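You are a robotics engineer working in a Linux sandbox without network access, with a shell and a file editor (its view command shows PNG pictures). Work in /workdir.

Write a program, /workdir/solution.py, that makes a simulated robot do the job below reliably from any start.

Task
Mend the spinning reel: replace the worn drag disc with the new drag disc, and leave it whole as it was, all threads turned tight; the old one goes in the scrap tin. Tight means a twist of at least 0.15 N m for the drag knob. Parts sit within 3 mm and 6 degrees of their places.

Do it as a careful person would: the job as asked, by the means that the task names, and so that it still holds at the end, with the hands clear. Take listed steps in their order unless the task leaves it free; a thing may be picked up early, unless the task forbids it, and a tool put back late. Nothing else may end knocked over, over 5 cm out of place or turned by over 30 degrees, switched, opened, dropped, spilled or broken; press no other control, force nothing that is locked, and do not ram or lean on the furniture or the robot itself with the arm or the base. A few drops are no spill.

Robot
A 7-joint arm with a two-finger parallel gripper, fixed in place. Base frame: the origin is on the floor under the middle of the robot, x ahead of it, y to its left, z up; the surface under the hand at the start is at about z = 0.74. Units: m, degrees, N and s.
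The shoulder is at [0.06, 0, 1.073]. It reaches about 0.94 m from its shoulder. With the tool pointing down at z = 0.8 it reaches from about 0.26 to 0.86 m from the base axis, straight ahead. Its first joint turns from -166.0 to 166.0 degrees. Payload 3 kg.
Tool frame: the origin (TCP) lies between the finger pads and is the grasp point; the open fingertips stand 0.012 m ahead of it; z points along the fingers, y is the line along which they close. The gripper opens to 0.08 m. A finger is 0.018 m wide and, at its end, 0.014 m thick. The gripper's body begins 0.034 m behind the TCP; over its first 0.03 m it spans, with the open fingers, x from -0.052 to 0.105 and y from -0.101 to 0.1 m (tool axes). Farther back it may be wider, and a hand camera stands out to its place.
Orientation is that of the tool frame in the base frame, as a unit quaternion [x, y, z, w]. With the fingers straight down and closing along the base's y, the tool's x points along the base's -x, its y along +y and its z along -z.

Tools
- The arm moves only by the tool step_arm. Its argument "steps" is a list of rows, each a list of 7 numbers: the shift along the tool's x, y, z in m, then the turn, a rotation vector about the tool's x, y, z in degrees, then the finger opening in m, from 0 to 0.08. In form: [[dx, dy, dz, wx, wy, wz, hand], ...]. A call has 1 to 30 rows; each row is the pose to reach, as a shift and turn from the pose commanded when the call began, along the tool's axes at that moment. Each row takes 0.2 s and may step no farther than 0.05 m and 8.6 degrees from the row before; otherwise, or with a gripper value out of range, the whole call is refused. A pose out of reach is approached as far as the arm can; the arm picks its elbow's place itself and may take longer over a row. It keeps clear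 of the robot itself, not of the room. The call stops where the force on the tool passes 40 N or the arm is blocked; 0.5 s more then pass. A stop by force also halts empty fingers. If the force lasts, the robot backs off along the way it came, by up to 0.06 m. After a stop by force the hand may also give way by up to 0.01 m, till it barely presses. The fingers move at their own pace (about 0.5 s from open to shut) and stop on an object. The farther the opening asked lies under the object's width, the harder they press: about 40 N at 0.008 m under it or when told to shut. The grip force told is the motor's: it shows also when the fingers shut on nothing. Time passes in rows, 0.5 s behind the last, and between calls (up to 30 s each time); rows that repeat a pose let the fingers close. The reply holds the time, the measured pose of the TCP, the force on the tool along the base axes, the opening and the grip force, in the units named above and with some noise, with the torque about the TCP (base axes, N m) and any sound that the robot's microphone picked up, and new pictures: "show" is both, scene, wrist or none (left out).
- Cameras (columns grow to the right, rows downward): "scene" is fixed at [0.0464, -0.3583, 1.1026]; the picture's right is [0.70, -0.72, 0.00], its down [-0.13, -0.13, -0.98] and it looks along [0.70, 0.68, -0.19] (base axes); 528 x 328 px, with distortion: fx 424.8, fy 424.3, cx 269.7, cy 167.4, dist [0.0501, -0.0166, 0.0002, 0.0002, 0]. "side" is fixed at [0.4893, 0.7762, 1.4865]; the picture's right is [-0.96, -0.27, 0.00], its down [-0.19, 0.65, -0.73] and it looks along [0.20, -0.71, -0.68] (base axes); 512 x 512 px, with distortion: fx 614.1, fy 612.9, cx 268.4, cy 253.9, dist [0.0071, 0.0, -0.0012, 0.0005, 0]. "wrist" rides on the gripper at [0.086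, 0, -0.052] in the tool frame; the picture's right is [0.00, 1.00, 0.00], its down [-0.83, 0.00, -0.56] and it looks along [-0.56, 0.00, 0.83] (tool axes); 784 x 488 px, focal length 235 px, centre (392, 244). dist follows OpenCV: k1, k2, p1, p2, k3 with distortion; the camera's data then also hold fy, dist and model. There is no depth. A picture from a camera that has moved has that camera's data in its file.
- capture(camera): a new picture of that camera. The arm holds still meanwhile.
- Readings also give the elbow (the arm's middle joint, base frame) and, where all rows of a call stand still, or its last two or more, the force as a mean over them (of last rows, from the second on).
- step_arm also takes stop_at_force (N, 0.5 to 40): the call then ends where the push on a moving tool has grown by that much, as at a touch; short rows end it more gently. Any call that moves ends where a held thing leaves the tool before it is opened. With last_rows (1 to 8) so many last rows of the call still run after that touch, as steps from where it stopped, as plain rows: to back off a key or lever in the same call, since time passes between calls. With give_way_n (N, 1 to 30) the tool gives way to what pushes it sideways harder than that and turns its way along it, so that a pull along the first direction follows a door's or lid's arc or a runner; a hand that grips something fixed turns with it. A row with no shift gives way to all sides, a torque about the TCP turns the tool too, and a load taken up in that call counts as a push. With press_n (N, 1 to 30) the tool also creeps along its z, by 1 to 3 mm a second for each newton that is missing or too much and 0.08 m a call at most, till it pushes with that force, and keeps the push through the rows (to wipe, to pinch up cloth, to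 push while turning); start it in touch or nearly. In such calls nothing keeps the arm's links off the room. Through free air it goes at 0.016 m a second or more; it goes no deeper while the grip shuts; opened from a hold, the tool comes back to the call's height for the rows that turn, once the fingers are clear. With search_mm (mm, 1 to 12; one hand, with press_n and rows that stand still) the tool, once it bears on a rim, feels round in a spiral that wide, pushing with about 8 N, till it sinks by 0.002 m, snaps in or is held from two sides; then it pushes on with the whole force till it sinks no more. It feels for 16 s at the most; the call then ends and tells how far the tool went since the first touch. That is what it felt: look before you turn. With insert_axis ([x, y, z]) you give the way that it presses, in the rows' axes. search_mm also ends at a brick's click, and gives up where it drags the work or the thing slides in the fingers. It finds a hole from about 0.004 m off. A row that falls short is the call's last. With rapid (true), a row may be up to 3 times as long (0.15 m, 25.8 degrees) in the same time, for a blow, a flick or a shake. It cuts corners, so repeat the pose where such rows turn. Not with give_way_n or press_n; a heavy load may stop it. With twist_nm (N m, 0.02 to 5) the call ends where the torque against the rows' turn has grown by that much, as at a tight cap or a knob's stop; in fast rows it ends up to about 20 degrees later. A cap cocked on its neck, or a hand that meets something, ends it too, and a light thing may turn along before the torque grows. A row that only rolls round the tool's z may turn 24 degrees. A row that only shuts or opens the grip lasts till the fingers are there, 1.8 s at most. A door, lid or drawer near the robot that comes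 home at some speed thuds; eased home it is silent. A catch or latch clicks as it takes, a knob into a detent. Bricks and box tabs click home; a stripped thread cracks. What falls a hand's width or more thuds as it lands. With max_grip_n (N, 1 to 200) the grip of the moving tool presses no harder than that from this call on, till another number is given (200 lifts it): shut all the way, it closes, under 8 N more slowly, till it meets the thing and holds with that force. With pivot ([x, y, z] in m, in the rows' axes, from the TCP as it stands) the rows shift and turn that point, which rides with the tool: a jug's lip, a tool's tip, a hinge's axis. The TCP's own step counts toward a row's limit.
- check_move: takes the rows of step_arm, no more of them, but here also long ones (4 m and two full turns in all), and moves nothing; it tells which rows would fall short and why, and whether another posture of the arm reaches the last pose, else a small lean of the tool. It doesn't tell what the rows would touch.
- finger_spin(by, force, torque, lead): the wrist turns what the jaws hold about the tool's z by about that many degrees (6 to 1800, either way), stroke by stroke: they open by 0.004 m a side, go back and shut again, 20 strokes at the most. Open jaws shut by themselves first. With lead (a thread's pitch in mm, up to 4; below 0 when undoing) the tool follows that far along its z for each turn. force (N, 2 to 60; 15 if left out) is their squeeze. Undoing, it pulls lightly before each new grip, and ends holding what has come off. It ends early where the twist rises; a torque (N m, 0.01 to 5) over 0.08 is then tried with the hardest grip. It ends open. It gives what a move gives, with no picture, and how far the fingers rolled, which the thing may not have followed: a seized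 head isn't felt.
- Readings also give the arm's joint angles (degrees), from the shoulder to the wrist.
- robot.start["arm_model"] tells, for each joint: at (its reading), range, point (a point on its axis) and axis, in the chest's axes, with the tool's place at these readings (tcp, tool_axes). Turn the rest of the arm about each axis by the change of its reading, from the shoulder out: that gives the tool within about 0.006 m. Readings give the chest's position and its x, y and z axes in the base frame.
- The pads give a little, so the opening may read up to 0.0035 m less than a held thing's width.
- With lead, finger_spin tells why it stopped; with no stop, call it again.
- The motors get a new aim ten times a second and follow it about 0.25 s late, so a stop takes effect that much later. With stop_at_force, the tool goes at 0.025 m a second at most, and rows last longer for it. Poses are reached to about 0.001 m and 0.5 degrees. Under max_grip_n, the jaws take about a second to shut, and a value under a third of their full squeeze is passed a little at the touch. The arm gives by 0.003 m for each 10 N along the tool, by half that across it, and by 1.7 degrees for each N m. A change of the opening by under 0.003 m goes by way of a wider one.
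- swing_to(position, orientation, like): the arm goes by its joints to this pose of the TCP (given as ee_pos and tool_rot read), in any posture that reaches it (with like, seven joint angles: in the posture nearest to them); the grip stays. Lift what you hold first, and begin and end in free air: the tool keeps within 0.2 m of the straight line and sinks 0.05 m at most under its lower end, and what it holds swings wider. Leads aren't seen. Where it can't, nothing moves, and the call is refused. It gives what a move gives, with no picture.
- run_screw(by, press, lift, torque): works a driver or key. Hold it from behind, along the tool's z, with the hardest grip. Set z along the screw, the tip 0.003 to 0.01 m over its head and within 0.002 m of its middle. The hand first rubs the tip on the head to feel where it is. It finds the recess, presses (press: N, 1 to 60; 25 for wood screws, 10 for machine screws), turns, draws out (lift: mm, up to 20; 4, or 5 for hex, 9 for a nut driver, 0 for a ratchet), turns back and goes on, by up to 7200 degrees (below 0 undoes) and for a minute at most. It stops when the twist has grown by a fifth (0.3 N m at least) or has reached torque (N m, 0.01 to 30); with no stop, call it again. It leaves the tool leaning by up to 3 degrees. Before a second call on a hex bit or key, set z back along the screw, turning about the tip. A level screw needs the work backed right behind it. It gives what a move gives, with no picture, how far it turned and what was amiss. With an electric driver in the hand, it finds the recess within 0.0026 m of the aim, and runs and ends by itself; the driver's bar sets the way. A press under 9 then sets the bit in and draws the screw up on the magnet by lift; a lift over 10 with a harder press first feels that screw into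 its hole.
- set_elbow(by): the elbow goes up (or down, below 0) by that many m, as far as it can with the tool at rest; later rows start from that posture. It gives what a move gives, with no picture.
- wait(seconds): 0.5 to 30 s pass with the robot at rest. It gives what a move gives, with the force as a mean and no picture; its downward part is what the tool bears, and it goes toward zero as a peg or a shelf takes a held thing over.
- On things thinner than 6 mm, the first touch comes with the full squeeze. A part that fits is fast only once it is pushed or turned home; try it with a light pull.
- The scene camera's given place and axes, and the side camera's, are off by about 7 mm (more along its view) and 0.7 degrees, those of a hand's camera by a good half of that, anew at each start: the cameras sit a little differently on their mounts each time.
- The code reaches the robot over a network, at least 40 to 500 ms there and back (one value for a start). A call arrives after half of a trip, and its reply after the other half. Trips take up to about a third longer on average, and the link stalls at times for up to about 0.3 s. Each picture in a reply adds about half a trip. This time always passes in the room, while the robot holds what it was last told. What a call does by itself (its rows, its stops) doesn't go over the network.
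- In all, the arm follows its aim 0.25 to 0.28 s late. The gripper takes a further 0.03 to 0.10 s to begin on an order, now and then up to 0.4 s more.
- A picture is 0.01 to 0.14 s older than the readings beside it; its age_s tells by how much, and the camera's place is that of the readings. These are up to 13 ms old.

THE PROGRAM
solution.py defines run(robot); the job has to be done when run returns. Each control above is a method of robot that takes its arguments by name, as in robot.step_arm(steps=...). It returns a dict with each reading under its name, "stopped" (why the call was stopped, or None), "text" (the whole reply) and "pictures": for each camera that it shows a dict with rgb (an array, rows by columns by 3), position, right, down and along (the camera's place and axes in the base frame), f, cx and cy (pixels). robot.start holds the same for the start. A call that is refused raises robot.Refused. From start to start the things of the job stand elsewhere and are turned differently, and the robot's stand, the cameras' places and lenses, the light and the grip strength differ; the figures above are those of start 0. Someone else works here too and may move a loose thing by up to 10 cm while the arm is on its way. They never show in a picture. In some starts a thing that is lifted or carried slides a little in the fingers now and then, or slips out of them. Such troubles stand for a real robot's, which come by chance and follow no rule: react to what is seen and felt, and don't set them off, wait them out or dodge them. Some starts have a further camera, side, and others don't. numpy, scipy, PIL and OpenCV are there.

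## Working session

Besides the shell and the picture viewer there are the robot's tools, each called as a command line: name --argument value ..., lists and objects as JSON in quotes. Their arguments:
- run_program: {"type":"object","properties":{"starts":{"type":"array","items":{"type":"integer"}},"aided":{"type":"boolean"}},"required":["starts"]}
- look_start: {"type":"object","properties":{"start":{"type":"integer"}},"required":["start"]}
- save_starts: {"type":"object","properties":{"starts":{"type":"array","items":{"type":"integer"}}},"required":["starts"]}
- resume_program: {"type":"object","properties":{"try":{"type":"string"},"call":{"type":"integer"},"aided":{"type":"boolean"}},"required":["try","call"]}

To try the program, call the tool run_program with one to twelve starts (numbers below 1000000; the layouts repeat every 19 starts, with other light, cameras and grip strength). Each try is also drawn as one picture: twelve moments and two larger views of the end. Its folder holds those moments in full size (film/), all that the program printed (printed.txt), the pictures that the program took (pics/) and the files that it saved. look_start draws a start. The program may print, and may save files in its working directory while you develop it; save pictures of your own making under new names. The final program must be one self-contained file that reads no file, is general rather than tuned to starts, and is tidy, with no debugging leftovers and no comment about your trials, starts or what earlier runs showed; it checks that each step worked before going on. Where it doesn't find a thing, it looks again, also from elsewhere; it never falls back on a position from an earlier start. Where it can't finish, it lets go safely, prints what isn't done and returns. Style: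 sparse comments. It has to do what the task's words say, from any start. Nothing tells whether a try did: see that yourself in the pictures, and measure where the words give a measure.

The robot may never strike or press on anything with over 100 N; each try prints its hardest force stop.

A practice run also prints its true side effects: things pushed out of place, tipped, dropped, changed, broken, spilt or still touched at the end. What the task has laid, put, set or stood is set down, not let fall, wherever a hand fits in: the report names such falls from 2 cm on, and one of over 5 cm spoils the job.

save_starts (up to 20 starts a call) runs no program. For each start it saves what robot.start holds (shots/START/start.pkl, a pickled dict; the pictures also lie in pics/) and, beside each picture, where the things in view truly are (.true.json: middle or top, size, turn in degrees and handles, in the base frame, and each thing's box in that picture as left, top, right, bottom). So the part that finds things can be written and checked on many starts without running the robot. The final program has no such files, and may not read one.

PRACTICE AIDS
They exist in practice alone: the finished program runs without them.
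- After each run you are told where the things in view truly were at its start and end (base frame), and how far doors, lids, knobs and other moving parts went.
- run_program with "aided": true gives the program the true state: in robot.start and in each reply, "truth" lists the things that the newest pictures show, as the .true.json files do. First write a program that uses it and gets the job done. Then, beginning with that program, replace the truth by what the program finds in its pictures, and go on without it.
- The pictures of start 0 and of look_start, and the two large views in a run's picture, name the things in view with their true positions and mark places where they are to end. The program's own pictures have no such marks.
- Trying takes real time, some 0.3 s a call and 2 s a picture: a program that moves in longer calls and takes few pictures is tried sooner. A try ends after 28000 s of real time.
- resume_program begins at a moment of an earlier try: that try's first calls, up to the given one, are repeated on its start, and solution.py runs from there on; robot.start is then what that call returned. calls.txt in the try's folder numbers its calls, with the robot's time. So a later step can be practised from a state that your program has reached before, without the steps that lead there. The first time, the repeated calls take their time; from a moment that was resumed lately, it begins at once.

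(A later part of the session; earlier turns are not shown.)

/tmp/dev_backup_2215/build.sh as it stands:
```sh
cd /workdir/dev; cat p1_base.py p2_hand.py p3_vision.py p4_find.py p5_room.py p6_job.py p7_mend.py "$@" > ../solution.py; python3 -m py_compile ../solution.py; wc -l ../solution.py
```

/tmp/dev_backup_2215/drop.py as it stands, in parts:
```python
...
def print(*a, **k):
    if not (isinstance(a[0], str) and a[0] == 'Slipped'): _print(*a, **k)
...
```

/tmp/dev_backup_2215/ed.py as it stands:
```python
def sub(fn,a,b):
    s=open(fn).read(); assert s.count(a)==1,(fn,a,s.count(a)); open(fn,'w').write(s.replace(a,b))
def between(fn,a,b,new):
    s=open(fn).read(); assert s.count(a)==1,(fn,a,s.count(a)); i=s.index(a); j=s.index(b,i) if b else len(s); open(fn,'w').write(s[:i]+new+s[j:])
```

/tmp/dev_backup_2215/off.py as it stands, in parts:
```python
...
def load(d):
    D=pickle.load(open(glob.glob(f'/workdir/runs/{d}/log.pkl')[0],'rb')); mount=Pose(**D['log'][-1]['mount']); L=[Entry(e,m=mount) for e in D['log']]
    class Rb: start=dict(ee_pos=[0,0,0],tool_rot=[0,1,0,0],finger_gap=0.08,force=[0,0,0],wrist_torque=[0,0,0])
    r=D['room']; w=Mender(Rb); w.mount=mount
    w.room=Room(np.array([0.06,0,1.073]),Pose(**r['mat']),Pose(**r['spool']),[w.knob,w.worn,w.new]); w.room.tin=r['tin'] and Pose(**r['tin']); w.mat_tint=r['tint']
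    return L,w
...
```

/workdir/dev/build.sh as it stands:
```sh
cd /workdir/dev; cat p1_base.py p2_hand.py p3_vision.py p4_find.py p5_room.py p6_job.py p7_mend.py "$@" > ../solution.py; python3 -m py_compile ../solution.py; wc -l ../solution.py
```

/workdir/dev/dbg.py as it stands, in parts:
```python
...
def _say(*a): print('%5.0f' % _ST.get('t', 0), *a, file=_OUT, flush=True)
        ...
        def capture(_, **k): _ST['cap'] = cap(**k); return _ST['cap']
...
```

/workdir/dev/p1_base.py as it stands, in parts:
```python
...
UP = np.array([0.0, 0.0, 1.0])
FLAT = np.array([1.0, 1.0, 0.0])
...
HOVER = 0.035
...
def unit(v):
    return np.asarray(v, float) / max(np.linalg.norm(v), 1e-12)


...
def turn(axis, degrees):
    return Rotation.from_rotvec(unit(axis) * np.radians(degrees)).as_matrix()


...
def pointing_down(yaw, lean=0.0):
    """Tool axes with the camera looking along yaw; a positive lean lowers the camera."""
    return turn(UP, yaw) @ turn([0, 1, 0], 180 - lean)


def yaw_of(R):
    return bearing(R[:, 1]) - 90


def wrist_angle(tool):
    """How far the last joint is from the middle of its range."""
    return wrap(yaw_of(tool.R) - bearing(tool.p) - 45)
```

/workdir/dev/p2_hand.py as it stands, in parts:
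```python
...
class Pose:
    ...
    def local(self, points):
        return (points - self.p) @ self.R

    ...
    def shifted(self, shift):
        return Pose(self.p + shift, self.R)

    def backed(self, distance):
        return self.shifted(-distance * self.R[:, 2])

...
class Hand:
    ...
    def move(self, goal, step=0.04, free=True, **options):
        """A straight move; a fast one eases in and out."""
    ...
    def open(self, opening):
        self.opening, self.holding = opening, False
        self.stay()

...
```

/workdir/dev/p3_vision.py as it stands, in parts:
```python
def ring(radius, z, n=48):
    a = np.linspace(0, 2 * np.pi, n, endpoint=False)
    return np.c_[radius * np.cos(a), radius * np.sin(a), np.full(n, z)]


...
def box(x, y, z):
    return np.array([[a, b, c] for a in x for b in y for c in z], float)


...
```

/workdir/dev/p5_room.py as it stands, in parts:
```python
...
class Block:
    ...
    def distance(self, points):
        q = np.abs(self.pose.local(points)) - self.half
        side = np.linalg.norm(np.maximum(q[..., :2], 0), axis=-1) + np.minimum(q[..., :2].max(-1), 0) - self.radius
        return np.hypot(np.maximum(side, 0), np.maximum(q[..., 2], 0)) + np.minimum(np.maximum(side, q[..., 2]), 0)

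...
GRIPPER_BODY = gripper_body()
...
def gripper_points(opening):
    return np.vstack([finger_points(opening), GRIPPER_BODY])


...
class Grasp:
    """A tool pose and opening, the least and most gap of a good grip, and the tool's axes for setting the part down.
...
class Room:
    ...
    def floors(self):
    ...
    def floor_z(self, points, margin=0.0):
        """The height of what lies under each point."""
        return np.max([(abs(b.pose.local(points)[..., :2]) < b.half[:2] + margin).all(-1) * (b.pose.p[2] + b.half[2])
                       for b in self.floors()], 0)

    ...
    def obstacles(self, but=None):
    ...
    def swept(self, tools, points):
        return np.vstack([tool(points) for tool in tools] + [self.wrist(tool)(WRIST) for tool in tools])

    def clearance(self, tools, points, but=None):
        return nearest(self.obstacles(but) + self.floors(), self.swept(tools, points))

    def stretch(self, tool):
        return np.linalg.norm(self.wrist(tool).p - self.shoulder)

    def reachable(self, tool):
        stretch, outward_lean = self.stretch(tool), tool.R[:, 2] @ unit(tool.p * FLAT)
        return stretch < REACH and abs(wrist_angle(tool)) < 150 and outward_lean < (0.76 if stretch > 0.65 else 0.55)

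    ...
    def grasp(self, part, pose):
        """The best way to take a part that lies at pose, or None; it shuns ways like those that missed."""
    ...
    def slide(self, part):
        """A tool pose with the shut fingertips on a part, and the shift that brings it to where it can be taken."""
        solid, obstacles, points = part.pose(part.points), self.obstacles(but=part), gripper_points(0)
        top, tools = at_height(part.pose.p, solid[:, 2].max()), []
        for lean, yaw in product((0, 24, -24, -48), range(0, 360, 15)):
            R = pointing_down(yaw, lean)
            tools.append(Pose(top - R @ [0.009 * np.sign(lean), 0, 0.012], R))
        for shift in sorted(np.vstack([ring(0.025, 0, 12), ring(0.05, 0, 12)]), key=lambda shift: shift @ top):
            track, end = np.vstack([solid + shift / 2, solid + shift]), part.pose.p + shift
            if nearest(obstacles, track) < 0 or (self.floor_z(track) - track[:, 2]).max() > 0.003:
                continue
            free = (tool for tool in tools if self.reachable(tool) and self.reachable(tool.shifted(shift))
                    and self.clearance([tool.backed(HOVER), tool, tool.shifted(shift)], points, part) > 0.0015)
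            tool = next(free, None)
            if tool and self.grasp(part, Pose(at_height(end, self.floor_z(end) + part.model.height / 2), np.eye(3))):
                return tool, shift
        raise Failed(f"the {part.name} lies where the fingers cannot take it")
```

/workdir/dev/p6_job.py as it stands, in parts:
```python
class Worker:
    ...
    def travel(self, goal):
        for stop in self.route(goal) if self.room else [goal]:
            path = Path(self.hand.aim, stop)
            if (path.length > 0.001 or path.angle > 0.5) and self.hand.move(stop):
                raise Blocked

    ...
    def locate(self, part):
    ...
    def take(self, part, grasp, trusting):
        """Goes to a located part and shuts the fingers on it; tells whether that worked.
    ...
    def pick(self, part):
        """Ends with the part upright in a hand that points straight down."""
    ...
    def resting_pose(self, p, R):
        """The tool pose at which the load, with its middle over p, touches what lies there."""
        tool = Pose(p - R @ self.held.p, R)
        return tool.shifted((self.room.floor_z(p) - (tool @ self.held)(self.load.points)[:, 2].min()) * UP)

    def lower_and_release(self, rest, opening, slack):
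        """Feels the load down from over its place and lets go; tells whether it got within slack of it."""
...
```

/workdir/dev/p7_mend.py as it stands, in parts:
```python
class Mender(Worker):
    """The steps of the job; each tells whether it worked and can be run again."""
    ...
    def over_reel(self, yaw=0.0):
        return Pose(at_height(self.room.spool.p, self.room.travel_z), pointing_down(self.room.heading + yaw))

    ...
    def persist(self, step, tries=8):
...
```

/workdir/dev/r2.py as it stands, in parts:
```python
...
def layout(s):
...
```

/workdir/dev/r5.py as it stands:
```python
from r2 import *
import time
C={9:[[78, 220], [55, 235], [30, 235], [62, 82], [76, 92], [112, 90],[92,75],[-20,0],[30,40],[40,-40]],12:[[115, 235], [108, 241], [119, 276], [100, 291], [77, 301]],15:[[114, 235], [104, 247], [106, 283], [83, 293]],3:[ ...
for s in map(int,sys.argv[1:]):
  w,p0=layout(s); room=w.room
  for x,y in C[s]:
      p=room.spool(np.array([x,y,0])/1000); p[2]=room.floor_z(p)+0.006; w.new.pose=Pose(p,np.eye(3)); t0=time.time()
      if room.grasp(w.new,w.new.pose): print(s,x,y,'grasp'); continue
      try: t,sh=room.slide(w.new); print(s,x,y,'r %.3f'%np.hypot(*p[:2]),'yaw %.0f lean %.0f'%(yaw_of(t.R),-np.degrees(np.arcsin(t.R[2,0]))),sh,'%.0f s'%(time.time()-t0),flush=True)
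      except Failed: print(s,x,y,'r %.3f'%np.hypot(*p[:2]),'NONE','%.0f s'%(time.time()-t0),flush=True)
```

```bash
cd /workdir/dev; python3 - <<'E'
from ed import *
sub('p5_room.py','''        for lean, yaw in product((0, 24, -24, -48), range(0, 360, 15)):
            R = pointing_down(yaw, lean)
            tools.append(Pose(top - R @ [0.009 * np.sign(lean), 0, 0.012], R))
''','''        for lean, yaw in product((0, 10, 20, 33, 48), range(0, 360, 15)):
            R = turn(np.cross(top, UP), lean) @ pointing_down(yaw)
            tips = box([-0.009, 0.009], [-0.014, 0.014], [0.012]) @ R.T
            tools.append(Pose(top - tips[tips[:, 2] < tips[:, 2].min() + 0.001].mean(0), R))
''')
sub('r5.py',"'yaw %.0f lean %.0f'%(yaw_of(t.R),-np.degrees(np.arcsin(t.R[2,0])))","'yaw %.0f'%yaw_of(t.R),t.R[:,2]")
E
bash build.sh; export OMP_NUM_THREADS=1 OPENBLAS_NUM_THREADS=1; (timeout 570 python3 r5.py 9 0 > /tmp/a.txt 2>&1 &) ; timeout 570 python3 r5.py 12 15 3 10 > /tmp/b.txt 2>&1; sleep 90; cat /tmp/a.txt /tmp/b.txt
```

```text
1497 ../solution.py
9 78 220 r 0.911 yaw 70 [ 0.498  0.221 -0.839] [-0.025  0.043  0.   ] 3 s
9 55 235 r 0.897 yaw 70 [ 0.492  0.234 -0.839] [-0.05  0.    0.  ] 3 s
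9 30 235 grasp
9 62 82 r 0.849 NONE 22 s
9 76 92 r 0.866 NONE 22 s
9 112 90 r 0.900 NONE 10 s
9 92 75 r 0.876 NONE 9 s
9 -20 0 r 0.750 NONE 11 s
9 30 40 r 0.808 NONE 21 s
9 40 -40 r 0.803 NONE 21 s
0 -20 0 r 0.701 NONE 10 s
40 grasp
0 0 -40 r 0.714 NONE 23 s
0 -30 30 r 0.699 NONE 20 s
0 80 30 r 0.805 NONE 13 s
12 115 235 r 0.928 yaw -161 [ 0.656  0.348 -0.669] [-0.043  0.025  0.   ] 6 s
12 108 241 r 0.925 yaw -161 [ 0.653  0.354 -0.669] [-0.05  0.    0.  ] 5 s
12 119 276 r 0.952 NONE 3 s
12 100 291 r 0.943 NONE 4 s
12 77 301 r 0.929 yaw -159 [ 0.626  0.401 -0.669] [-0.043 -0.025  0.   ] 5 s
15 114 235 r 0.927 yaw -161 [ 0.656  0.349 -0.669] [-0.043  0.025  0.   ] 7 s
15 104 247 r 0.924 yaw -160 [ 0.65   0.359 -0.669] [-0.05  0.    0.  ] 4 s
15 106 283 r 0.944 NONE 3 s
15 83 293 r 0.930 yaw -160 [ 0.63   0.394 -0.669] [-0.043 -0.025  0.   ] 4 s
3 100 235 r 0.892 yaw 16 [ 0.309  0.148 -0.94 ] [-0.05  0.    0.  ] 3 s
3 135 0 r 0.853 NONE 3 s
3 135 150 r 0.892 NONE 3 s
10 120 235 r 0.845 yaw 2 [ 0.183  0.289 -0.94 ] [-0.043 -0.025  0.   ] 4 s
```

```bash
cd /workdir/dev; cat > r6.py <<'E'
from r2 import *
w,p0=layout(9); room=w.room
for x,y in ((62,82),(76,92),(112,90),(92,75)):
    p=room.spool(np.array([x,y,0])/1000); p[2]=room.floor_z(p)+0.006; part=w.new; part.pose=Pose(p,np.eye(3)); top=p+0.006*UP; pts=gripper_points(0); out=[]
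    for lean,yaw in product((0,5,10,15,20,33,48),range(0,360,15)):
        R = turn(np.cross(top, UP), lean) @ pointing_down(yaw)
        tips = box([-0.009, 0.009], [-0.014, 0.014], [0.012]) @ R.T
        t=Pose(top - tips[tips[:, 2] < tips[:, 2].min() + 0.001].mean(0), R)
        if room.stretch(t)<0.716 and abs(wrist_angle(t))<150:
            S=room.swept([t],pts); D=[b.distance(S).min() for b in room.obstacles(part)+room.floors()]
            out.append((round(min(D),4),lean,yaw,round(room.stretch(t),3),int(np.argmin(D)),round(room.clearance([t.backed(HOVER)],pts,part),4)))
    print(x,y,sorted(out,reverse=True)[:6])
E
OMP_NUM_THREADS=1 python3 r6.py
```

```text
62 82 [(np.float64(-0.0064), 5, 285, np.float64(0.706), 1, -0.0064), (np.float64(-0.0074), 0, 90, np.float64(0.71), 5, -0.0074), (np.float64(-0.0081), 5, 195, np.float64(0.701), 5, -0.0108), (np.float64(-0.0081), 5, 15, np.float64(0.701), 5, -0.0108), (np.float64(-0.0082), 5, 210, np.float64(0.701), 5, -0.0081), (np.float64(-0.0084), 0, 285, np.float64(0.71), 1, -0.0084)]
76 92 [(np.float64(-0.0001), 10, 285, np.float64(0.706), 3, 0.0007), (np.float64(-0.0024), 15, 285, np.float64(0.69), 3, -0.0034), (np.float64(-0.005), 10, 210, np.float64(0.704), 5, -0.0049), (np.float64(-0.0057), 20, 285, np.float64(0.676), 1, -0.0074), (np.float64(-0.0076), 10, 105, np.float64(0.706), 5, -0.0073), (np.float64(-0.0079), 10, 90, np.float64(0.705), 5, -0.0043)]
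112 90 [(np.float64(-0.0015), 20, 285, np.float64(0.71), 18, -0.0044), (np.float64(-0.0015), 20, 105, np.float64(0.71), 18, -0.0044), (np.float64(-0.0017), 20, 210, np.float64(0.708), 18, -0.0013), (np.float64(-0.0071), 20, 195, np.float64(0.705), 5, -0.0078), (np.float64(-0.0071), 20, 15, np.float64(0.705), 5, -0.0078), (np.float64(-0.0073), 20, 75, np.float64(0.712), 6, -0.0091)]
92 75 [(np.float64(0.0009), 10, 270, np.float64(0.715), 1, 0.0001), (np.float64(-0.0066), 15, 180, np.float64(0.699), 6, -0.0076), (np.float64(-0.0066), 15, 0, np.float64(0.699), 6, -0.0076), (np.float64(-0.0068), 15, 75, np.float64(0.703), 6, -0.0075), (np.float64(-0.0084), 20, 90, np.float64(0.688), 5, -0.0063), (np.float64(-0.0088), 10, 180, np.float64(0.715), 5, -0.0079)]
```

```bash
cd /workdir/dev; python3 - <<'E'
from ed import *
sub('p5_room.py','''        for lean, yaw in product((0, 10, 20, 33, 48), range(0, 360, 15)):
            R = turn(np.cross(top, UP), lean) @ pointing_down(yaw)
            tips = box([-0.009, 0.009], [-0.014, 0.014], [0.012]) @ R.T
            tools.append(Pose(top - tips[tips[:, 2] < tips[:, 2].min() + 0.001].mean(0), R))
''','''        spots = (top, top + 0.009 * unit((top - self.spool.p) * FLAT))
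        for spot, lean, yaw in product(spots, (0, 6, 13, 20, 33, 48), range(0, 360, 15)):
            R = turn(np.cross(top, UP), lean) @ pointing_down(yaw)
            tips = box([-0.009, 0.009], [-0.014, 0.014], [0.012]) @ R.T
            tools.append(Pose(spot - tips[tips[:, 2] < tips[:, 2].min() + 0.001].mean(0), R))
''')
sub('p5_room.py','''        for shift in sorted(np.vstack([ring(0.025, 0, 12), ring(0.05, 0, 12)]), key=lambda shift: shift @ top):
''','''
        def fits(tool):
            return self.reachable(tool) and self.clearance([tool, tool.backed(HOVER)], points, part) > 0.0015

        tools = list(filter(fits, tools))
        for shift in sorted(np.vstack([ring(0.025, 0, 12), ring(0.05, 0, 12)]), key=lambda shift: shift @ top):
''')
sub('p5_room.py','''            free = (tool for tool in tools if self.reachable(tool) and self.reachable(tool.shifted(shift))
                    and self.clearance([tool.backed(HOVER), tool, tool.shifted(shift)], points, part) > 0.0015)
            tool = next(free, None)
''','''            tool = next((tool for tool in tools if fits(tool.shifted(shift / 2)) and fits(tool.shifted(shift))), None)
''')
sub('r5.py',",[-20,0],[30,40],[40,-40]],12","],12")
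E
bash build.sh; export OMP_NUM_THREADS=1 OPENBLAS_NUM_THREADS=1; (timeout 570 python3 r5.py 9 0 > /tmp/c.txt 2>&1 &) ; timeout 570 python3 r5.py 12 15 3 10 > /tmp/b.txt 2>&1; sleep 30; cat /tmp/c.txt /tmp/b.txt
```

```text
1501 ../solution.py
9 78 220 r 0.911 yaw 70 [ 0.498  0.221 -0.839] [-0.025  0.043  0.   ] 3 s
9 55 235 r 0.897 yaw -205 [ 0.492  0.234 -0.839] [-0.05  0.    0.  ] 3 s
9 30 235 grasp
9 62 82 r 0.849 NONE 3 s
9 76 92 r 0.866 yaw -75 [ 0.216  0.063 -0.974] [-0.043  0.025  0.   ] 4 s
9 112 90 r 0.900 NONE 3 s
9 92 75 r 0.876 NONE 3 s
0 -20 0 r 0.701 NONE 4 s
0 30 40 r 0.759 NONE 4 s
0 40 -40 grasp
0 0 -40 r 0.714 NONE 4 s
0 -30 30 r 0.699 NONE 4 s
0 80 30 r 0.805 NONE 5 s
12 115 235 r 0.928 yaw -161 [ 0.656  0.348 -0.669] [-0.043  0.025  0.   ] 4 s
12 108 241 r 0.925 yaw -161 [ 0.653  0.354 -0.669] [-0.05  0.    0.  ] 4 s
12 119 276 r 0.952 NONE 2 s
12 100 291 r 0.943 NONE 2 s
12 77 301 r 0.929 yaw -159 [ 0.626  0.401 -0.669] [-0.043 -0.025  0.   ] 3 s
15 114 235 r 0.927 yaw -161 [ 0.656  0.349 -0.669] [-0.043  0.025  0.   ] 4 s
15 104 247 r 0.924 yaw -160 [ 0.65   0.359 -0.669] [-0.05  0.    0.  ] 3 s
15 106 283 r 0.944 NONE 2 s
15 83 293 r 0.930 yaw -160 [ 0.63   0.394 -0.669] [-0.043 -0.025  0.   ] 3 s
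3 100 235 r 0.892 yaw 16 [ 0.309  0.148 -0.94 ] [-0.05  0.    0.  ] 3 s
3 135 0 r 0.853 NONE 3 s
3 135 150 r 0.892 NONE 3 s
10 120 235 r 0.845 yaw 16 [ 0.12   0.19  -0.974] [-0.043 -0.025  0.   ] 4 s
```

```bash
cd /workdir/dev; cat > slide.py <<'E'

# ---- slide practice: the disc is brought to a no-grasp place by the reverse of the planned slide ----
import random
def _run(robot):
    w = Mender(robot); t0 = _time.time(); random.seed(int(abs(robot.start['ee_pos'][0] * 1e4 + robot.start['ee_pos'][1] * 1e7)) + 5)
    w.persist(w.look_round); room, new, hand = w.room, w.new, w.hand
    p0 = new.pose.p.copy()
    def get():
        w.pick(new); return True
    for n in range(60):
        if _time.time() - t0 > 900: break
        x, y = random.choice([(random.uniform(40, 118), 236), (random.uniform(60, 115), random.uniform(236, 300)), (random.uniform(65, 95), random.uniform(85, 105))])
        p = room.spool(np.array([x, y, 0]) / 1000); p[2] = room.floor_z(p) + 0.006
        keep, new.pose = new.pose, Pose(p, np.eye(3))
        try:
            if room.grasp(new, new.pose): continue
            tool, shift = room.slide(new)
        except Failed: continue
        finally: new.pose = keep
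        if abs(room.floor_z(p + shift, 0.012) - room.floor_z(p)) > 0.001: continue
        g = room.grasp(new, Pose(p + shift, np.eye(3)))
        try:
            w.persist(get)
            if not g.straight:
                q = room.spool(np.array([-0.1, 0.29, 0])); rest = w.resting_pose(q, pointing_down(room.heading))
                w.travel(rest.shifted(0.025 * UP)); w.lower_and_release(rest, 0.044, 0.012); w.locate(new)
                near = Grasp(Pose(new.pose.p + g.tool.p - p - shift + (p[2] - new.pose.p[2]) * 0 * UP, g.tool.R), g.opening, g.gaps, g.release, False)
                if room.clearance([near.tool, near.hover], GRIPPER_BODY) < 0 or not w.take(new, near, True): continue
                hand.move(near.hover, 0.01)
            w.travel(g.hover); w.lower_and_release(w.resting_pose(p + shift, g.tool.R), 0.044, 0.012)
            room.slide = lambda part: (tool.shifted(shift), -shift)
            try: w.slide(new)
            finally: del room.slide
            w.travel(Pose(room.tin.p + 0.06 * UP, pointing_down(room.heading))); t1 = _ST['t']
            _say('FAR put', room.spool.local(p) * 1000, 'r %.3f' % np.hypot(*p[:2]), 'shift', room.mat.R.T @ shift * 1000)
            w.persist(get); w.travel(w.over_reel()); _say('FAR ok %.0f s' % (_ST['t'] - t1))
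        except (Slipped, Blocked): w.upset = True; new.pose = None
        except Failed as e: _say('FAR FAILED', e); break
    w.persist(w.withdraw)
E
bash build.sh dbg.py slide.py
```

```text
1630 ../solution.py
```

run_program --starts '[9,28,12,15,3,16]' --aided true

```text
start 9: the program ran to its end; ended at 1047 s after 398 calls; force stops 0; side effects: none; picture: runs/034_start9/film.png
truly, at the start (base frame, m): reel spool middle [0.755, 0.15, 0.869], turned -90.0 degrees; new drag disc middle [0.785, 0.288, 0.756], turned 99.0 degrees; drag knob middle [0.755, 0.15, 0.913], turned -90.0 degrees; worn drag disc middle [0.755, 0.15, 0.896], turned -90.0 degrees; scrap tin top [0.73, -0.01, 0.754], turned -90.0 degrees; scrap tin middle [0.73, -0.01, 0.759], turned -90.0 degrees; spinning reel middle [0.778, 0.159, 0.83], turned -90.0 degrees; reel board middle [0.77, 0.15, 0.748], turned -90.0 degrees
truly, at the end (base frame, m): reel spool middle [0.755, 0.15, 0.869], turned -90.0 degrees; new drag disc middle [0.622, 0.281, 0.753], turned 82.0 degrees; drag knob middle [0.755, 0.15, 0.913], turned -90.0 degrees; worn drag disc middle [0.755, 0.15, 0.896], turned -90.0 degrees; scrap tin top [0.73, -0.01, 0.754], turned -90.0 degrees; spinning reel middle [0.778, 0.159, 0.83], turned -90.0 degrees; reel board middle [0.77, 0.15, 0.748], turned -90.0 degrees; scrap tin middle [0.73, -0.01, 0.759], turned -90.0 degrees
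Slipped new disc travel [ -99.9  290.6 -112.2]
Slipped new disc travel [-164.8  202.5   66.4]
real 962 s cpu 193

start 28: the program ran to its end; ended at 962 s after 383 calls; force stops 0; side effects: none; picture: runs/034_start28/film.png
truly, at the start (base frame, m): reel spool middle [0.755, 0.15, 0.869], turned -90.0 degrees; new drag disc middle [0.785, 0.288, 0.756], turned 99.0 degrees; drag knob middle [0.755, 0.15, 0.913], turned -90.0 degrees; worn drag disc middle [0.755, 0.15, 0.896], turned -90.0 degrees; scrap tin top [0.73, -0.01, 0.754], turned -90.0 degrees
truly, at the end (base frame, m): reel spool middle [0.755, 0.15, 0.869], turned -90.0 degrees; new drag disc middle [0.665, 0.413, 0.746], turned 72.0 degrees; drag knob middle [0.755, 0.15, 0.913], turned -90.0 degrees; worn drag disc middle [0.755, 0.15, 0.896], turned -90.0 degrees; scrap tin top [0.73, -0.01, 0.754], turned -90.0 degrees; spinning reel middle [0.778, 0.158, 0.83], turned -90.0 degrees; reel board middle [0.77, 0.15, 0.748], turned -90.0 degrees; scrap tin middle [0.73, -0.01, 0.759], turned -90.0 degrees
Slipped new disc pick [   4.   227.4 -101.3]
The new disc slipped from the fingers; looking for it.
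Slipped new disc pick [  -0.5  230.1 -101.1]
The new disc slipped from the fingers; looking for it.
Slipped new disc travel [ -99.6  290.9 -111.1]
real 908 s cpu 170

start 12: the program ran to its end; ended at 1342 s after 533 calls; force stops 0; side effects: none; picture: runs/034_start12/film.png
truly, at the start (base frame, m): reel spool middle [0.705, 0.2, 0.869], turned -90.0 degrees; new drag disc middle [0.757, 0.409, 0.756], turned 155.0 degrees; drag knob middle [0.705, 0.2, 0.913], turned -90.0 degrees; worn drag disc middle [0.705, 0.2, 0.896], turned -90.0 degrees; scrap tin top [0.68, 0.04, 0.754], turned -90.0 degrees; scrap tin middle [0.68, 0.04, 0.759], turned -90.0 degrees
truly, at the end (base frame, m): reel spool middle [0.713, 0.199, 0.869], turned -89.0 degrees; new drag disc middle [0.541, 0.201, 0.746], turned 146.0 degrees; drag knob middle [0.713, 0.199, 0.913], turned -89.0 degrees; worn drag disc middle [0.713, 0.199, 0.896], turned -89.0 degrees; scrap tin top [0.68, 0.04, 0.754], turned -90.0 degrees; spinning reel middle [0.736, 0.207, 0.83], turned -89.0 degrees; reel board middle [0.72, 0.2, 0.748], turned -90.0 degrees; scrap tin middle [0.68, 0.04, 0.759], turned -90.0 degrees
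Slipped new disc travel [-165.4  200.5 -109.7]
The new disc slipped from the fingers; looking for it.
Blocked new disc travel [ 36.2 207.5 -95.6]
The hand did not get where it was meant to; trying again.
Slipped new disc pick [-164.8  200.6 -101.5]
The new disc slipped from the fingers; looking for it.
Slipped new disc pick [-173.4  202.2 -100.5]
The new disc slipped from the fingers; looking for it.
real 1164 s cpu 214

start 15: the program ran to its end; ended at 1131 s after 473 calls; force stops 0; side effects: none; picture: runs/034_start15/film.png
truly, at the start (base frame, m): reel spool middle [0.705, 0.2, 0.869], turned -90.0 degrees; new drag disc middle [0.763, 0.401, 0.756], turned -108.0 degrees; drag knob middle [0.705, 0.2, 0.913], turned -90.0 degrees; worn drag disc middle [0.705, 0.2, 0.896], turned -90.0 degrees; scrap tin top [0.68, 0.04, 0.754], turned -90.0 degrees; scrap tin middle [0.68, 0.04, 0.759], turned -90.0 degrees
truly, at the end (base frame, m): reel spool middle [0.705, 0.2, 0.869], turned -90.0 degrees; new drag disc middle [0.54, 0.199, 0.746], turned 39.0 degrees; drag knob middle [0.705, 0.2, 0.913], turned -90.0 degrees; worn drag disc middle [0.705, 0.2, 0.896], turned -90.0 degrees; scrap tin top [0.68, 0.04, 0.754], turned -90.0 degrees; spinning reel middle [0.728, 0.209, 0.83], turned -90.0 degrees; reel board middle [0.72, 0.2, 0.748], turned -90.0 degrees; scrap tin middle [0.68, 0.04, 0.759], turned -90.0 degrees
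real 1017 s cpu 221

start 3: the program ran to its end; ended at 1159 s after 458 calls; force stops 0; side effects: none; picture: runs/034_start3/film.png
truly, at the start (base frame, m): reel spool middle [0.705, 0.15, 0.869], turned -90.0 degrees; new drag disc middle [0.723, 0.336, 0.756], turned 151.0 degrees; drag knob middle [0.705, 0.15, 0.913], turned -90.0 degrees; worn drag disc middle [0.705, 0.15, 0.896], turned -90.0 degrees; scrap tin top [0.68, -0.01, 0.754], turned -90.0 degrees; scrap tin middle [0.68, -0.01, 0.759], turned -90.0 degrees
truly, at the end (base frame, m): reel spool middle [0.705, 0.15, 0.869], turned -90.0 degrees; new drag disc middle [0.541, 0.151, 0.746], turned 71.0 degrees; drag knob middle [0.705, 0.15, 0.913], turned -90.0 degrees; worn drag disc middle [0.705, 0.15, 0.896], turned -90.0 degrees; scrap tin top [0.68, -0.01, 0.754], turned -90.0 degrees; spinning reel middle [0.728, 0.158, 0.83], turned -90.0 degrees; reel board middle [0.72, 0.15, 0.748], turned -90.0 degrees; scrap tin middle [0.68, -0.01, 0.759], turned -90.0 degrees
Slipped new disc travel [ 33.3 235.7  68.1]
Slipped new disc travel [ -87.2  271.2 -109. ]
Slipped new disc pick [  36.7  237.8 -101.8]
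The new disc slipped from the fingers; looking for it.
Slipped new disc travel [ 4.6 28.  69.6]
real 1043 s cpu 216

start 16: the program ran to its end; ended at 1092 s after 402 calls; force stops 0; side effects: none; picture: runs/034_start16/film.png
truly, at the start (base frame, m): reel spool middle [0.755, 0.2, 0.869], turned -90.0 degrees; new drag disc middle [0.678, 0.178, 0.756], turned -90.0 degrees; drag knob middle [0.755, 0.2, 0.913], turned -90.0 degrees; worn drag disc middle [0.755, 0.2, 0.896], turned -90.0 degrees; scrap tin top [0.73, 0.04, 0.754], turned -90.0 degrees
truly, at the end (base frame, m): reel spool middle [0.755, 0.2, 0.869], turned -90.0 degrees; new drag disc middle [0.652, 0.482, 0.746], turned -147.0 degrees; drag knob middle [0.755, 0.2, 0.913], turned -90.0 degrees; worn drag disc middle [0.755, 0.2, 0.896], turned -90.0 degrees; scrap tin top [0.73, 0.04, 0.754], turned -90.0 degrees; spinning reel middle [0.778, 0.209, 0.83], turned -90.0 degrees; reel board middle [0.77, 0.2, 0.748], turned -90.0 degrees; scrap tin middle [0.73, 0.04, 0.759], turned -90.0 degrees
Slipped new disc travel [-165.   148.7   67.6]
The new disc slipped from the fingers; looking for it.
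Slipped new disc travel [-163.3  200.4   67.9]
real 924 s cpu 197
```

```bash
cd /workdir; for s in 9 28 12 15 3 16; do echo "== $s"; grep -A2 "^ *[0-9]* slide\|FAR\|REACH\|blocked\|passed" runs/034_start$s/steps.txt | grep "slide\|FAR\|REACH\|blocked\|passed\|recognise" | cut -c1-150 | sed 's/\[0\.[0-9]*,.*//' ; done
```

```text
== 9
  186 slide yaw 155 lean -18 new  [  60.7  235.9 -143.1] tilt 0 | true tilt 0 [159.8 -54.5   1.1]  #17
  199 FAR put [  60.7  236.  -144. ] r 0.903 shift [-50.   0.   0.]
  214 recognise new  [  59.7  236.6 -144. ] tilt 0 | true tilt 0 [-0.1  0.2  0.3] 
  245 slide yaw 155 lean -18 new  [   8.1  236.8 -144. ] tilt 0 | true tilt 0 [-51.8   0.4   0.3]  #19
  264 recognise new  [   9.   235.9 -144. ] tilt 0 | true tilt 0 [ 0.1 -0.4  0.3] 
  341 FAR ok 142 s
  374 recognise new  [ -99.8  289.8 -144. ] tilt 0 | true tilt 0 [ 0.3 -0.5  0.3] 
  567 slide yaw -172 lean -43 new  [  94.1  235.8 -143.3] tilt 0 | true tilt 0 [194.8 -54.8   0.9]  #45
  583 FAR put [  96.3  236.3 -144. ] r 0.935 shift [-43.3  25.    0. ]
  599 recognise new  [  92.   237.2 -144. ] tilt 0 | true tilt 0 [-0.4 -0.5  0.3] 
  641 slide yaw -172 lean -43 new  [  48.4  261.9 -144. ] tilt 0 | true tilt 0 [-43.9  24.2   0.3]  #47
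  664 recognise new  [  46.3  262.9 -144. ] tilt 0 | true tilt 0 [-0.   0.2  0.3] 
  762 FAR ok 179 s
  797 recognise new  [ -99.3  289.9 -144. ] tilt 0 | true tilt 0 [0.4 0.3 0.3] 
  852 slide yaw -173 lean -43 new  [  97.2  237.5 -142.8] tilt 0 | true tilt 0 [196.9 -52.1   1.4]  #61
  868 FAR put [  97.3  236.  -144. ] r 0.935 shift [-43.3  25.    0. ]
  884 recognise new  [  93.9  238.1 -144. ] tilt 0 | true tilt 0 [-0.4 -0.6  0.3] 
  923 slide yaw -172 lean -42 new  [  49.   261.6 -144. ] tilt 0 | true tilt 0 [-45.3  22.9   0.3]  #63
  946 recognise new  [  46.8  261.4 -144. ] tilt 0 | true tilt 0 [-0.5 -0.2  0.3] 
== 28
  175 slide yaw 155 lean -18 new  [  57.3  234.5 -143.6] tilt 0 | true tilt 0 [155.4 -55.7   0.8]  #17
  188 FAR put [  56.6  236.  -144. ] r 0.899 shift [-50.   0.   0.]
  203 recognise new  [  54.8  235.  -144. ] tilt 0 | true tilt 0 [-1.  -0.2  0.4] 
  233 slide yaw 155 lean -18 new  [   4.5  233.6 -144. ] tilt 0 | true tilt 0 [-51.4  -1.6   0.4]  #19
  248 recognise new  [   3.3  234.3 -144. ] tilt 0 | true tilt 0 [-0.5  0.1  0.4] 
  377 FAR ok 190 s
  408 recognise new  [-100.1  289.2 -144. ] tilt 0 | true tilt 0 [-0.4 -0.4  0.4] 
  470 slide yaw -150 lean -48 new  [  66.1  295.9 -143.6] tilt 0 | true tilt 0 [165.9   6.3   0.7]  #40
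  486 FAR put [  66.8  297.4 -144. ] r 0.936 shift [-43.3 -25.    0. ]
  502 recognise new  [  65.2  295.7 -144. ] tilt 0 | true tilt 0 [-0.   0.1  0.4] 
  534 slide yaw -161 lean -46 new  [  18.8  269.5 -144. ] tilt 0 | true tilt 0 [-46.4 -26.1   0.4]  #42
  555 recognise new  [  18.5  270.3 -144. ] tilt 0 | true tilt 0 [-0.7  0.6  0.4] 
  635 FAR ok 149 s
  676 recognise new  [ -99.3  289.  -144. ] tilt 0 | true tilt 0 [0.5 0.4 0.4] 
  733 slide yaw 30 lean 20 new  [  53.7  236.7 -142.8] tilt 0 | true tilt 0 [153.5 -51.9   1.6]  #57
  742 FAR put [  52.5  236.  -144. ] r 0.895 shift [-50.   0.   0.]
  758 recognise new  [  49.   236.8 -144. ] tilt 0 | true tilt 0 [-0.3  0.1  0.4] 
  782 slide yaw 16 lean 20 new  [  -1.1  235.9 -144. ] tilt 0 | true tilt 0 [-50.4  -0.8   0.4]  #59
  792 recognise new  [  -0.5  237.1 -144. ] tilt 0 | true tilt 0 [ 0.3 -0.5  0.4] 
  929 FAR ok 187 s
== 12
  197 slide yaw 30 lean 20 new  [  69.   239.7 -144. ] tilt 0 | true tilt 0 [168.6 -50.3   0.2]  #20
  207 FAR put [  69.7  240.1 -144. ] r 0.891 shift [-50.   -0.1   0. ]
  222 recognise new  [  64.2  241.8 -144. ] tilt 0 | true tilt 0 [-0.3 -0.2  0.3] 
  298 slide yaw 2 lean 17 new  [   9.3  234.8 -144. ] tilt 0 | true tilt 0 [-50.2  -1.1   0.3]  #26
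  308 recognise new  [  10.  235. -144.] tilt 0 | true tilt 0 [0.5 0.1 0.3] 
  386 FAR ok 179 s
  418 recognise new  [ -99.   288.4 -144. ] tilt 0 | true tilt 0 [ 0.8 -0.2  0.3] 
  472 slide yaw -161 lean -46 new  [ 116.5  235.  -144. ] tilt 0 | true tilt 0 [216.2 -54.2   0.3]  #39
  488 FAR put [ 117.1  236.  -144. ] r 0.931 shift [-43.4  24.9   0. ]
  503 recognise new  [ 113.7  236.6 -144. ] tilt 0 | true tilt 0 [ 0.5 -0.5  0.3] 
  523       stop: row 3: the arm was blocked (forearm on something outside); the commanded pose is now the measured o z 0.7947 [-0.9  0.1 -0.9] 0.04
  552 recognise new  [ 113.6  236.4 -144. ] tilt 0 | true tilt 0 [ 0.3 -0.8  0.3] 
  586 slide yaw -161 lean -46 new  [  68.5  261.2 -144. ] tilt 0 | true tilt 0 [-44.7  24.2   0.3]  #43
  606 recognise new  [  68.2  260.5 -144. ] tilt 0 | true tilt 0 [ 0.  -0.6  0.3] 
  700 FAR ok 212 s
  788 slide yaw -160 lean -46 new  [  95.4  261.8 -143.9] tilt 0 | true tilt 0 [195.2 -28.3   0.4]  #56
  804 FAR put [  96.8  263.6 -144. ] r 0.927 shift [-43.2 -25.1   0. ]
  819 recognise new  [  96.4  263.1 -144. ] tilt 0 | true tilt 0 [-0.7  0.   0.3] 
  852 slide yaw -160 lean -46 new  [  50.8  236.6 -144. ] tilt 0 | true tilt 0 [-46.4 -26.4   0.3]  #58
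  876 recognise new  [  51.4  237.5 -144. ] tilt 0 | true tilt 0 [-0.8 -0.5  0.3] 
  949 FAR ok 145 s
 1040 slide yaw -161 lean -46 new  [ 110.   235.  -144.1] tilt 0 | true tilt 0 [210.8 -56.2   0.1]  #71
 1056 FAR put [ 113.6  236.  -144. ] r 0.928 shift [-43.4  24.9   0. ]
 1071 recognise new  [ 113.8  235.  -144. ] tilt 0 | true tilt 0 [ 0.6 -0.1  0.3] 
 1105 slide yaw -161 lean -46 new  [  69.7  259.6 -144. ] tilt 0 | true tilt 0 [-43.5  24.6   0.3]  #73
 1126 recognise new  [  67.7  260.2 -144. ] tilt 0 | true tilt 0 [-0.5  0.2  0.3] 
 1322 FAR ok 267 s
== 15
  203 slide yaw 1 lean 17 new  [  64.3  235.2 -143.5] tilt 0 | true tilt 0 [164.8 -54.2   0.5]  #21
  212 FAR put [  66.1  236.  -144. ] r 0.885 shift [-50.    0.2   0. ]
  226 recognise new  [  62.1  236.7 -144. ] tilt 0 | true tilt 0 [-0.4  0.3  0.1] 
  249 slide yaw 1 lean 17 new  [  12.7  238.  -144. ] tilt 0 | true tilt 0 [-49.9   1.5   0.1]  #23
  258 recognise new  [  12.7  237.6 -144. ] tilt 0 | true tilt 0 [0.2 0.  0.1] 
  330 FAR ok 118 s
  358 recognise new  [-100.1  290.3 -144. ] tilt 0 | true tilt 0 [0.2 0.3 0.1] 
  495 slide yaw -161 lean -46 new  [ 109.7  242.8 -143.7] tilt 0 | true tilt 0 [209.2 -46.4   0.4]  #46
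  510 FAR put [ 113.1  244.8 -144. ] r 0.930 shift [-50.    0.2   0. ]
  525 recognise new  [ 105.2  243.8 -144. ] tilt 0 | true tilt 0 [-0.4  0.6  0.1] 
  561 slide yaw -161 lean -46 new  [  53.9  242.9 -144. ] tilt 0 | true tilt 0 [-51.7  -0.5   0.1]  #48
  583 recognise new  [  52.7  242.4 -144. ] tilt 0 | true tilt 0 [0.2 0.  0.1] 
  661 FAR ok 151 s
  745 slide yaw 154 lean -16 new  [  80.6  236.1 -143.8] tilt 0 | true tilt 0 [181.1 -53.2   0.2]  #63
  756 FAR put [  81.8  236.  -144. ] r 0.899 shift [-50.    0.2   0. ]
  771 recognise new  [  80.5  235.9 -144. ] tilt 0 | true tilt 0 [0.  0.6 0.1] 
  800 slide yaw 154 lean -16 new  [  30.4  235.7 -144. ] tilt 0 | true tilt 0 [-50.1   0.3   0.1]  #65
  818 recognise new  [  31.   235.4 -144. ] tilt 0 | true tilt 0 [ 0.5 -0.1  0.1] 
  894 FAR ok 137 s
  922 recognise new  [ -99.4  290.  -144. ] tilt 0 | true tilt 0 [-0.1  0.1  0.1] 
  976 slide yaw 154 lean -16 new  [  74.9  236.4 -143.7] tilt 1 | true tilt 0 [174.4 -52.9   0.4]  #79
  988 FAR put [  79.1  236.  -144. ] r 0.896 shift [-50.    0.2   0. ]
 1003 recognise new  [  75.4  236.2 -144. ] tilt 0 | true tilt 0 [-0.1 -0.1  0.1] 
 1026 slide yaw 30 lean 20 new  [  23.9  235.9 -144. ] tilt 0 | true tilt 0 [-51.6  -0.6   0.1]  #81
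 1035 recognise new  [  29.5  234.4 -144. ] tilt 0 | true tilt 0 [ 1.  -0.1  0.1] 
 1112 FAR ok 124 s
== 3
  165 slide yaw 16 lean 20 new  [  99.2  236.1 -144.1] tilt 0 | true tilt 0 [199.1 -55.1   0.8]  #16
  175 FAR put [  99.5  236.  -144. ] r 0.892 shift [-50.  -0.   0.]
  191 recognise new  [  93.9  236.1 -144. ] tilt 0 | true tilt 0 [-0.2 -0.1  0.9] 
  213 slide yaw 1 lean 18 new  [  44.9  235.9 -144. ] tilt 0 | true tilt 0 [-49.2  -0.2   0.9]  #18
  223 recognise new  [  44.9  236.  -144. ] tilt 0 | true tilt 0 [ 0.7 -0.2  0.9] 
  298 FAR ok 122 s
  336 slide yaw 1 lean 18 new  [  83.5  234.6 -140.3] tilt 0 | true tilt 0 [248.4  35.5   4.7]  #26
  346 FAR put [  83.5  236.  -144. ] r 0.878 shift [-50.  -0.   0.]
  362 recognise new  [  82.   235.2 -144. ] tilt 0 | true tilt 0 [-0.1  0.1  0.9] 
  386 slide yaw 30 lean 13 new  [  33.2  234.4 -144. ] tilt 0 | true tilt 0 [-49.   -0.7   0.9]  #28
  396 recognise new  [  32.   234.5 -144. ] tilt 0 | true tilt 0 [-0.1 -0.7  0.9] 
  764 slide yaw 1 lean 18 new  [  88.2  236.  -143.6] tilt 0 | true tilt 0 [189.2 -51.4   1.3]  #63
  774 FAR put [  88.1  236.  -144. ] r 0.882 shift [-50.  -0.   0.]
  791 recognise new  [  83.8  236.4 -144. ] tilt 0 | true tilt 0 [-1.2 -0.1  0.9] 
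  814 slide yaw 1 lean 18 new  [  35.7  237.9 -144. ] tilt 0 | true tilt 0 [-49.2   1.5   0.9]  #65
  824 recognise new  [  35.4  236.8 -144. ] tilt 0 | true tilt 0 [-0.5 -0.6  0.9] 
 1045 slide yaw 1 lean 18 new  [  87.6  233.7 -143.9] tilt 0 | true tilt 0 [252.7 133.4   1. ]  #85
 1055 FAR put [  87.3  236.1 -144. ] r 0.881 shift [-50.  -0.   0.]
 1071 recognise new  [  83.7  234.2 -144. ] tilt 0 | true tilt 0 [-0.1 -0.   0.9] 
 1094 slide yaw 1 lean 18 new  [  35.1  233.  -144. ] tilt 0 | true tilt 0 [-48.7  -1.2   0.9]  #87
 1104 recognise new  [  34.3  233.9 -144. ] tilt 0 | true tilt 0 [ 0.4 -0.3  0.9] 
 1139 FAR ok 84 s
== 16
  251 slide yaw -75 lean -2 new  [  66.8  104.5 -133.3] tilt 1 | true tilt 0 [ 166.5 -185.6   11.2]  #22
  261 FAR put [  68.6  103.8 -134. ] r 0.878 shift [-43.3  25.    0. ]
  278 recognise new  [  67.7  101.4 -134. ] tilt 0 | true tilt 0 [ 0.4 -0.7  0.6] 
  308 slide yaw -75 lean -1 new  [  43.3  144.7 -134. ] tilt 0 | true tilt 0 [-24.   42.6   0.6]  #24
  324 recognise new  [  44.   142.9 -134. ] tilt 0 | true tilt 0 [-0.2 -0.2  0.6] 
  405 FAR ok 144 s
  437 recognise new  [ -99.6  289.9 -144. ] tilt 0 | true tilt 0 [ 0.4 -0.5  0.6] 
  518 slide yaw -75 lean -1 new  [  66.4  100.4 -133.9] tilt 0 | true tilt 0 [ 166.2 -190.2   10.7]  #39
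  528 FAR put [  66.6  100.3 -134. ] r 0.874 shift [-25.   43.3   0. ]
  546 recognise new  [  65.5  102.5 -134. ] tilt 0 | true tilt 0 [ 0.3 -0.1  0.6] 
  579 slide yaw -75 lean -1 new  [  41.2  145.9 -134. ] tilt 0 | true tilt 0 [-24.   43.3   0.6]  #41
  595 recognise new  [  39.6  143.7 -134. ] tilt 0 | true tilt 0 [-0.6  0.1  0.6] 
  700 FAR ok 172 s
  736 recognise new  [-100.2  288.7 -144. ] tilt 0 | true tilt 0 [-0.2 -0.7  0.6] 
  794 slide yaw -150 lean -33 new  [  55.   235.7 -143.4] tilt 0 | true tilt 0 [154.9 -53.8   1.2]  #54
  810 FAR put [  56.6  236.  -144. ] r 0.921 shift [-43.3  25.    0. ]
  826 recognise new  [  53.5  236.5 -144. ] tilt 0 | true tilt 0 [-0.6 -0.1  0.6] 
  862 slide yaw -176 lean -29 new  [  10.  261. -144.] tilt 0 | true tilt 0 [-44.1  24.5   0.6]  #56
  883 recognise new  [   8.6  262.1 -144. ] tilt 0 | true tilt 0 [-0.4 -0.4  0.6] 
```

```bash
cd /workdir; grep -n -B14 -A8 "Blocked" runs/034_start12/steps.txt | cut -c1-200; python3 - <<'E'
import pickle,numpy as np
d=pickle.load(open('/workdir/runs/034_start12/log.pkl','rb')); last=None
for i,e in enumerate(d['log']):
    t={x['name']:x for x in e['truth'] or []}.get('reel spool')
    if t and t['centre']!=last: print(i,e['t'],e['tag'],e['p'],t['centre']); last=t['centre']
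E
```

```text
40-  376 still_there True new  [-141.2  204.6 -144.1] tilt 0 | true tilt 0 [-0.5  0.1  0.2] [0.71] #35
41-  378 take True yaw -0 lean 0 gap 0.0267 held [0.2 0.  7.9] [0.71] #35
42-  386 FAR ok 179 s
43-  408 lower_and_release True new  [ -99.6  288.5 -144. ] tilt 0 | true tilt 0 [41.3 83.9  0.3]  #35
44-  418 recognise new  [ -99.   288.4 -144. ] tilt 0 | true tilt 0 [ 0.8 -0.2  0.3] [0.8, 0.8, 0.82, 0.8, 0.82] #37
45-  433 still_there True new  [ -99.5  288.5 -143.8] tilt 0 | true tilt 0 [ 0.4 -0.1  0.4] [0.85] #38
46-  439 still_there True new  [ -99.3  288.4 -143.8] tilt 0 | true tilt 0 [ 0.6 -0.2  0.5] [0.69] #39
47-  442 take True yaw -135 lean -36 gap 0.0262 held [-5.9  0.   8. ] [0.69] #39
48-  458 lower_and_release True new  [  73.9  261.8 -144. ] tilt 0 | true tilt 0 [173.7 -27.2   0.3]  #39
49-  464       stop: row 20: the force on the tool changed b z 0.7683 [ 0.4 -0.6  2.1] 0.03
50-  472 slide yaw -161 lean -46 new  [ 116.5  235.  -144. ] tilt 0 | true tilt 0 [216.2 -54.2   0.3]  #39
51-  488 FAR put [ 117.1  236.  -144. ] r 0.931 shift [-43.4  24.9   0. ]
52-  503 recognise new  [ 113.7  236.6 -144. ] tilt 0 | true tilt 0 [ 0.5 -0.5  0.3] [0.56, 0.83, 0.84, 0.84, 0.61] #41
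53-  523       stop: row 3: the arm was blocked (forearm on something outside); the commanded pose is now the measured o z 0.7947 [-0.9  0.1 -0.9] 0.04
54:  523 !! Blocked in travel [ 36.2 207.5 -95.6]
55-  552 recognise new  [ 113.6  236.4 -144. ] tilt 0 | true tilt 0 [ 0.3 -0.8  0.3] [0.87, 0.87, 0.86, 0.88, 0.87] #43
56-  578       stop: row 19: the force on the tool changed b z 0.7681 [-0.2  0.   0.8] -0.03
57-  586 slide yaw -161 lean -46 new  [  68.5  261.2 -144. ] tilt 0 | true tilt 0 [-44.7  24.2   0.3]  #43
58-  606 recognise new  [  68.2  260.5 -144. ] tilt 0 | true tilt 0 [ 0.  -0.6  0.3] [0.81, 0.79, 0.8, 0.83, 0.8] #45
59-  626 still_there True new  [  67.9  260.4 -144. ] tilt 0 | true tilt 0 [-0.3 -0.7  0.3] [0.77] #46
60-  632 still_there True new  [  68.2  260.6 -144.1] tilt 0 | true tilt 0 [-0.  -0.5  0.2] [0.68] #47
61-  636 take True yaw -147 lean -24 gap 0.0267 held [-4.1  0.   8.7] [0.68] #47
62-  654 lower_and_release True new  [-165.7  200.5 -144.1] tilt 0 | true tilt 0 [-234.   -60.     0.2]  #47
0 5.0 survey [0.6446 0.2054 1.0497] [0.705, 0.2, 0.869]
42 547.4 pick [0.7285 0.4114 0.8258] [0.713, 0.199, 0.869]
```

```bash
cd /workdir; awk '$2>500 && $2<530' runs/034_start12/calls.txt; cat > solution.py <<'E'
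def run(robot):
    s = robot.start
    print(s['text'][:900])
    import cv2
    for c in ('scene','side'):
        try: cv2.imwrite('my_%s.png'%c, robot.capture(camera=c)['pictures'][c]['rgb'][...,::-1])
        except Exception as e: print(e)
E
```

```text
206 501.8 s step_arm
207 502.9 s wait
208 503.1 s capture
209 512.9 s step_arm
210 517.2 s step_arm
211 521.6 s step_arm
212 522.7 s step_arm
213 525.4 s wait
214 526.9 s step_arm
215 529.3 s step_arm
```

resume_program --try "034_start12" --call 212 --aided true

```text
start 12: the program ran to its end; ended at 517 s after 2 calls; force stops 0; side effects: none; picture: runs/035_start12/film.png
truly, at the start (base frame, m): reel spool middle [0.705, 0.2, 0.869], turned -90.0 degrees; new drag disc middle [0.757, 0.409, 0.756], turned 155.0 degrees; drag knob middle [0.705, 0.2, 0.913], turned -90.0 degrees; worn drag disc middle [0.705, 0.2, 0.896], turned -90.0 degrees; scrap tin top [0.68, 0.04, 0.754], turned -90.0 degrees; scrap tin middle [0.68, 0.04, 0.759], turned -90.0 degrees
truly, at the end (base frame, m): reel spool middle [0.706, 0.201, 0.869], turned -90.0 degrees; new drag disc middle [0.689, 0.44, 0.746], turned 35.0 degrees; drag knob middle [0.706, 0.201, 0.913], turned -90.0 degrees; spinning reel middle [0.729, 0.209, 0.83], turned -90.0 degrees; reel board middle [0.72, 0.2, 0.748], turned -90.0 degrees; spinning reel leaflet middle [0.982, 0.194, 0.873], turned -90.0 degrees; scrap tin middle [0.68, 0.04, 0.759], turned -90.0 degrees
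time: 516.4
ee_pos: [0.7373, 0.409, 0.8013]
tool_rot: [0.903, 0.122, 0.387, -0.143]
force: [0.0, -0.4, -1.3]
wrist_torque: [0.0, 0.0, -0.01]
finger_gap: 0.0
grip_force: 25.0
joint angles: [21.1, 60.8, 5.6, 70.8, -119.2, 0.1, -54.7]
elbow: [0.3512, 0.1195, 1.1565]
joints allow a turn about the tool's z of: [220.0, -210.0]
the forearm leant on something, up to 24 N
chest position: [-0.0, 0.0001, 1.0729]
chest axes: [[1.0, 0.0, 0.0], [0.0, 1.0, 0.0], [0.0, 0.0, 1.0]]
stops so far: 1
stopped in row 3: the arm was blocked; the commanded pose is now the measured one
```

```bash
cd /workdir; ls runs/035_start12 runs/035_start12/pics; python3 -c "
import cv2,numpy as np,glob
T=[cv2.imread(f) for f in sorted(glob.glob('runs/035_start12/my_*.png'))]
T=[cv2.resize(t,None,fx=700/t.shape[0],fy=700/t.shape[0],interpolation=cv2.INTER_CUBIC) for t in T]
cv2.imwrite('/tmp/a.png',np.hstack(T))"
```

```text
runs/035_start12:
calls.txt
film
film.png
my_scene.png
my_side.png
pics
printed.txt
solution.py

runs/035_start12/pics:
257_scene.json
257_scene.png
258_side.json
258_side.png
```

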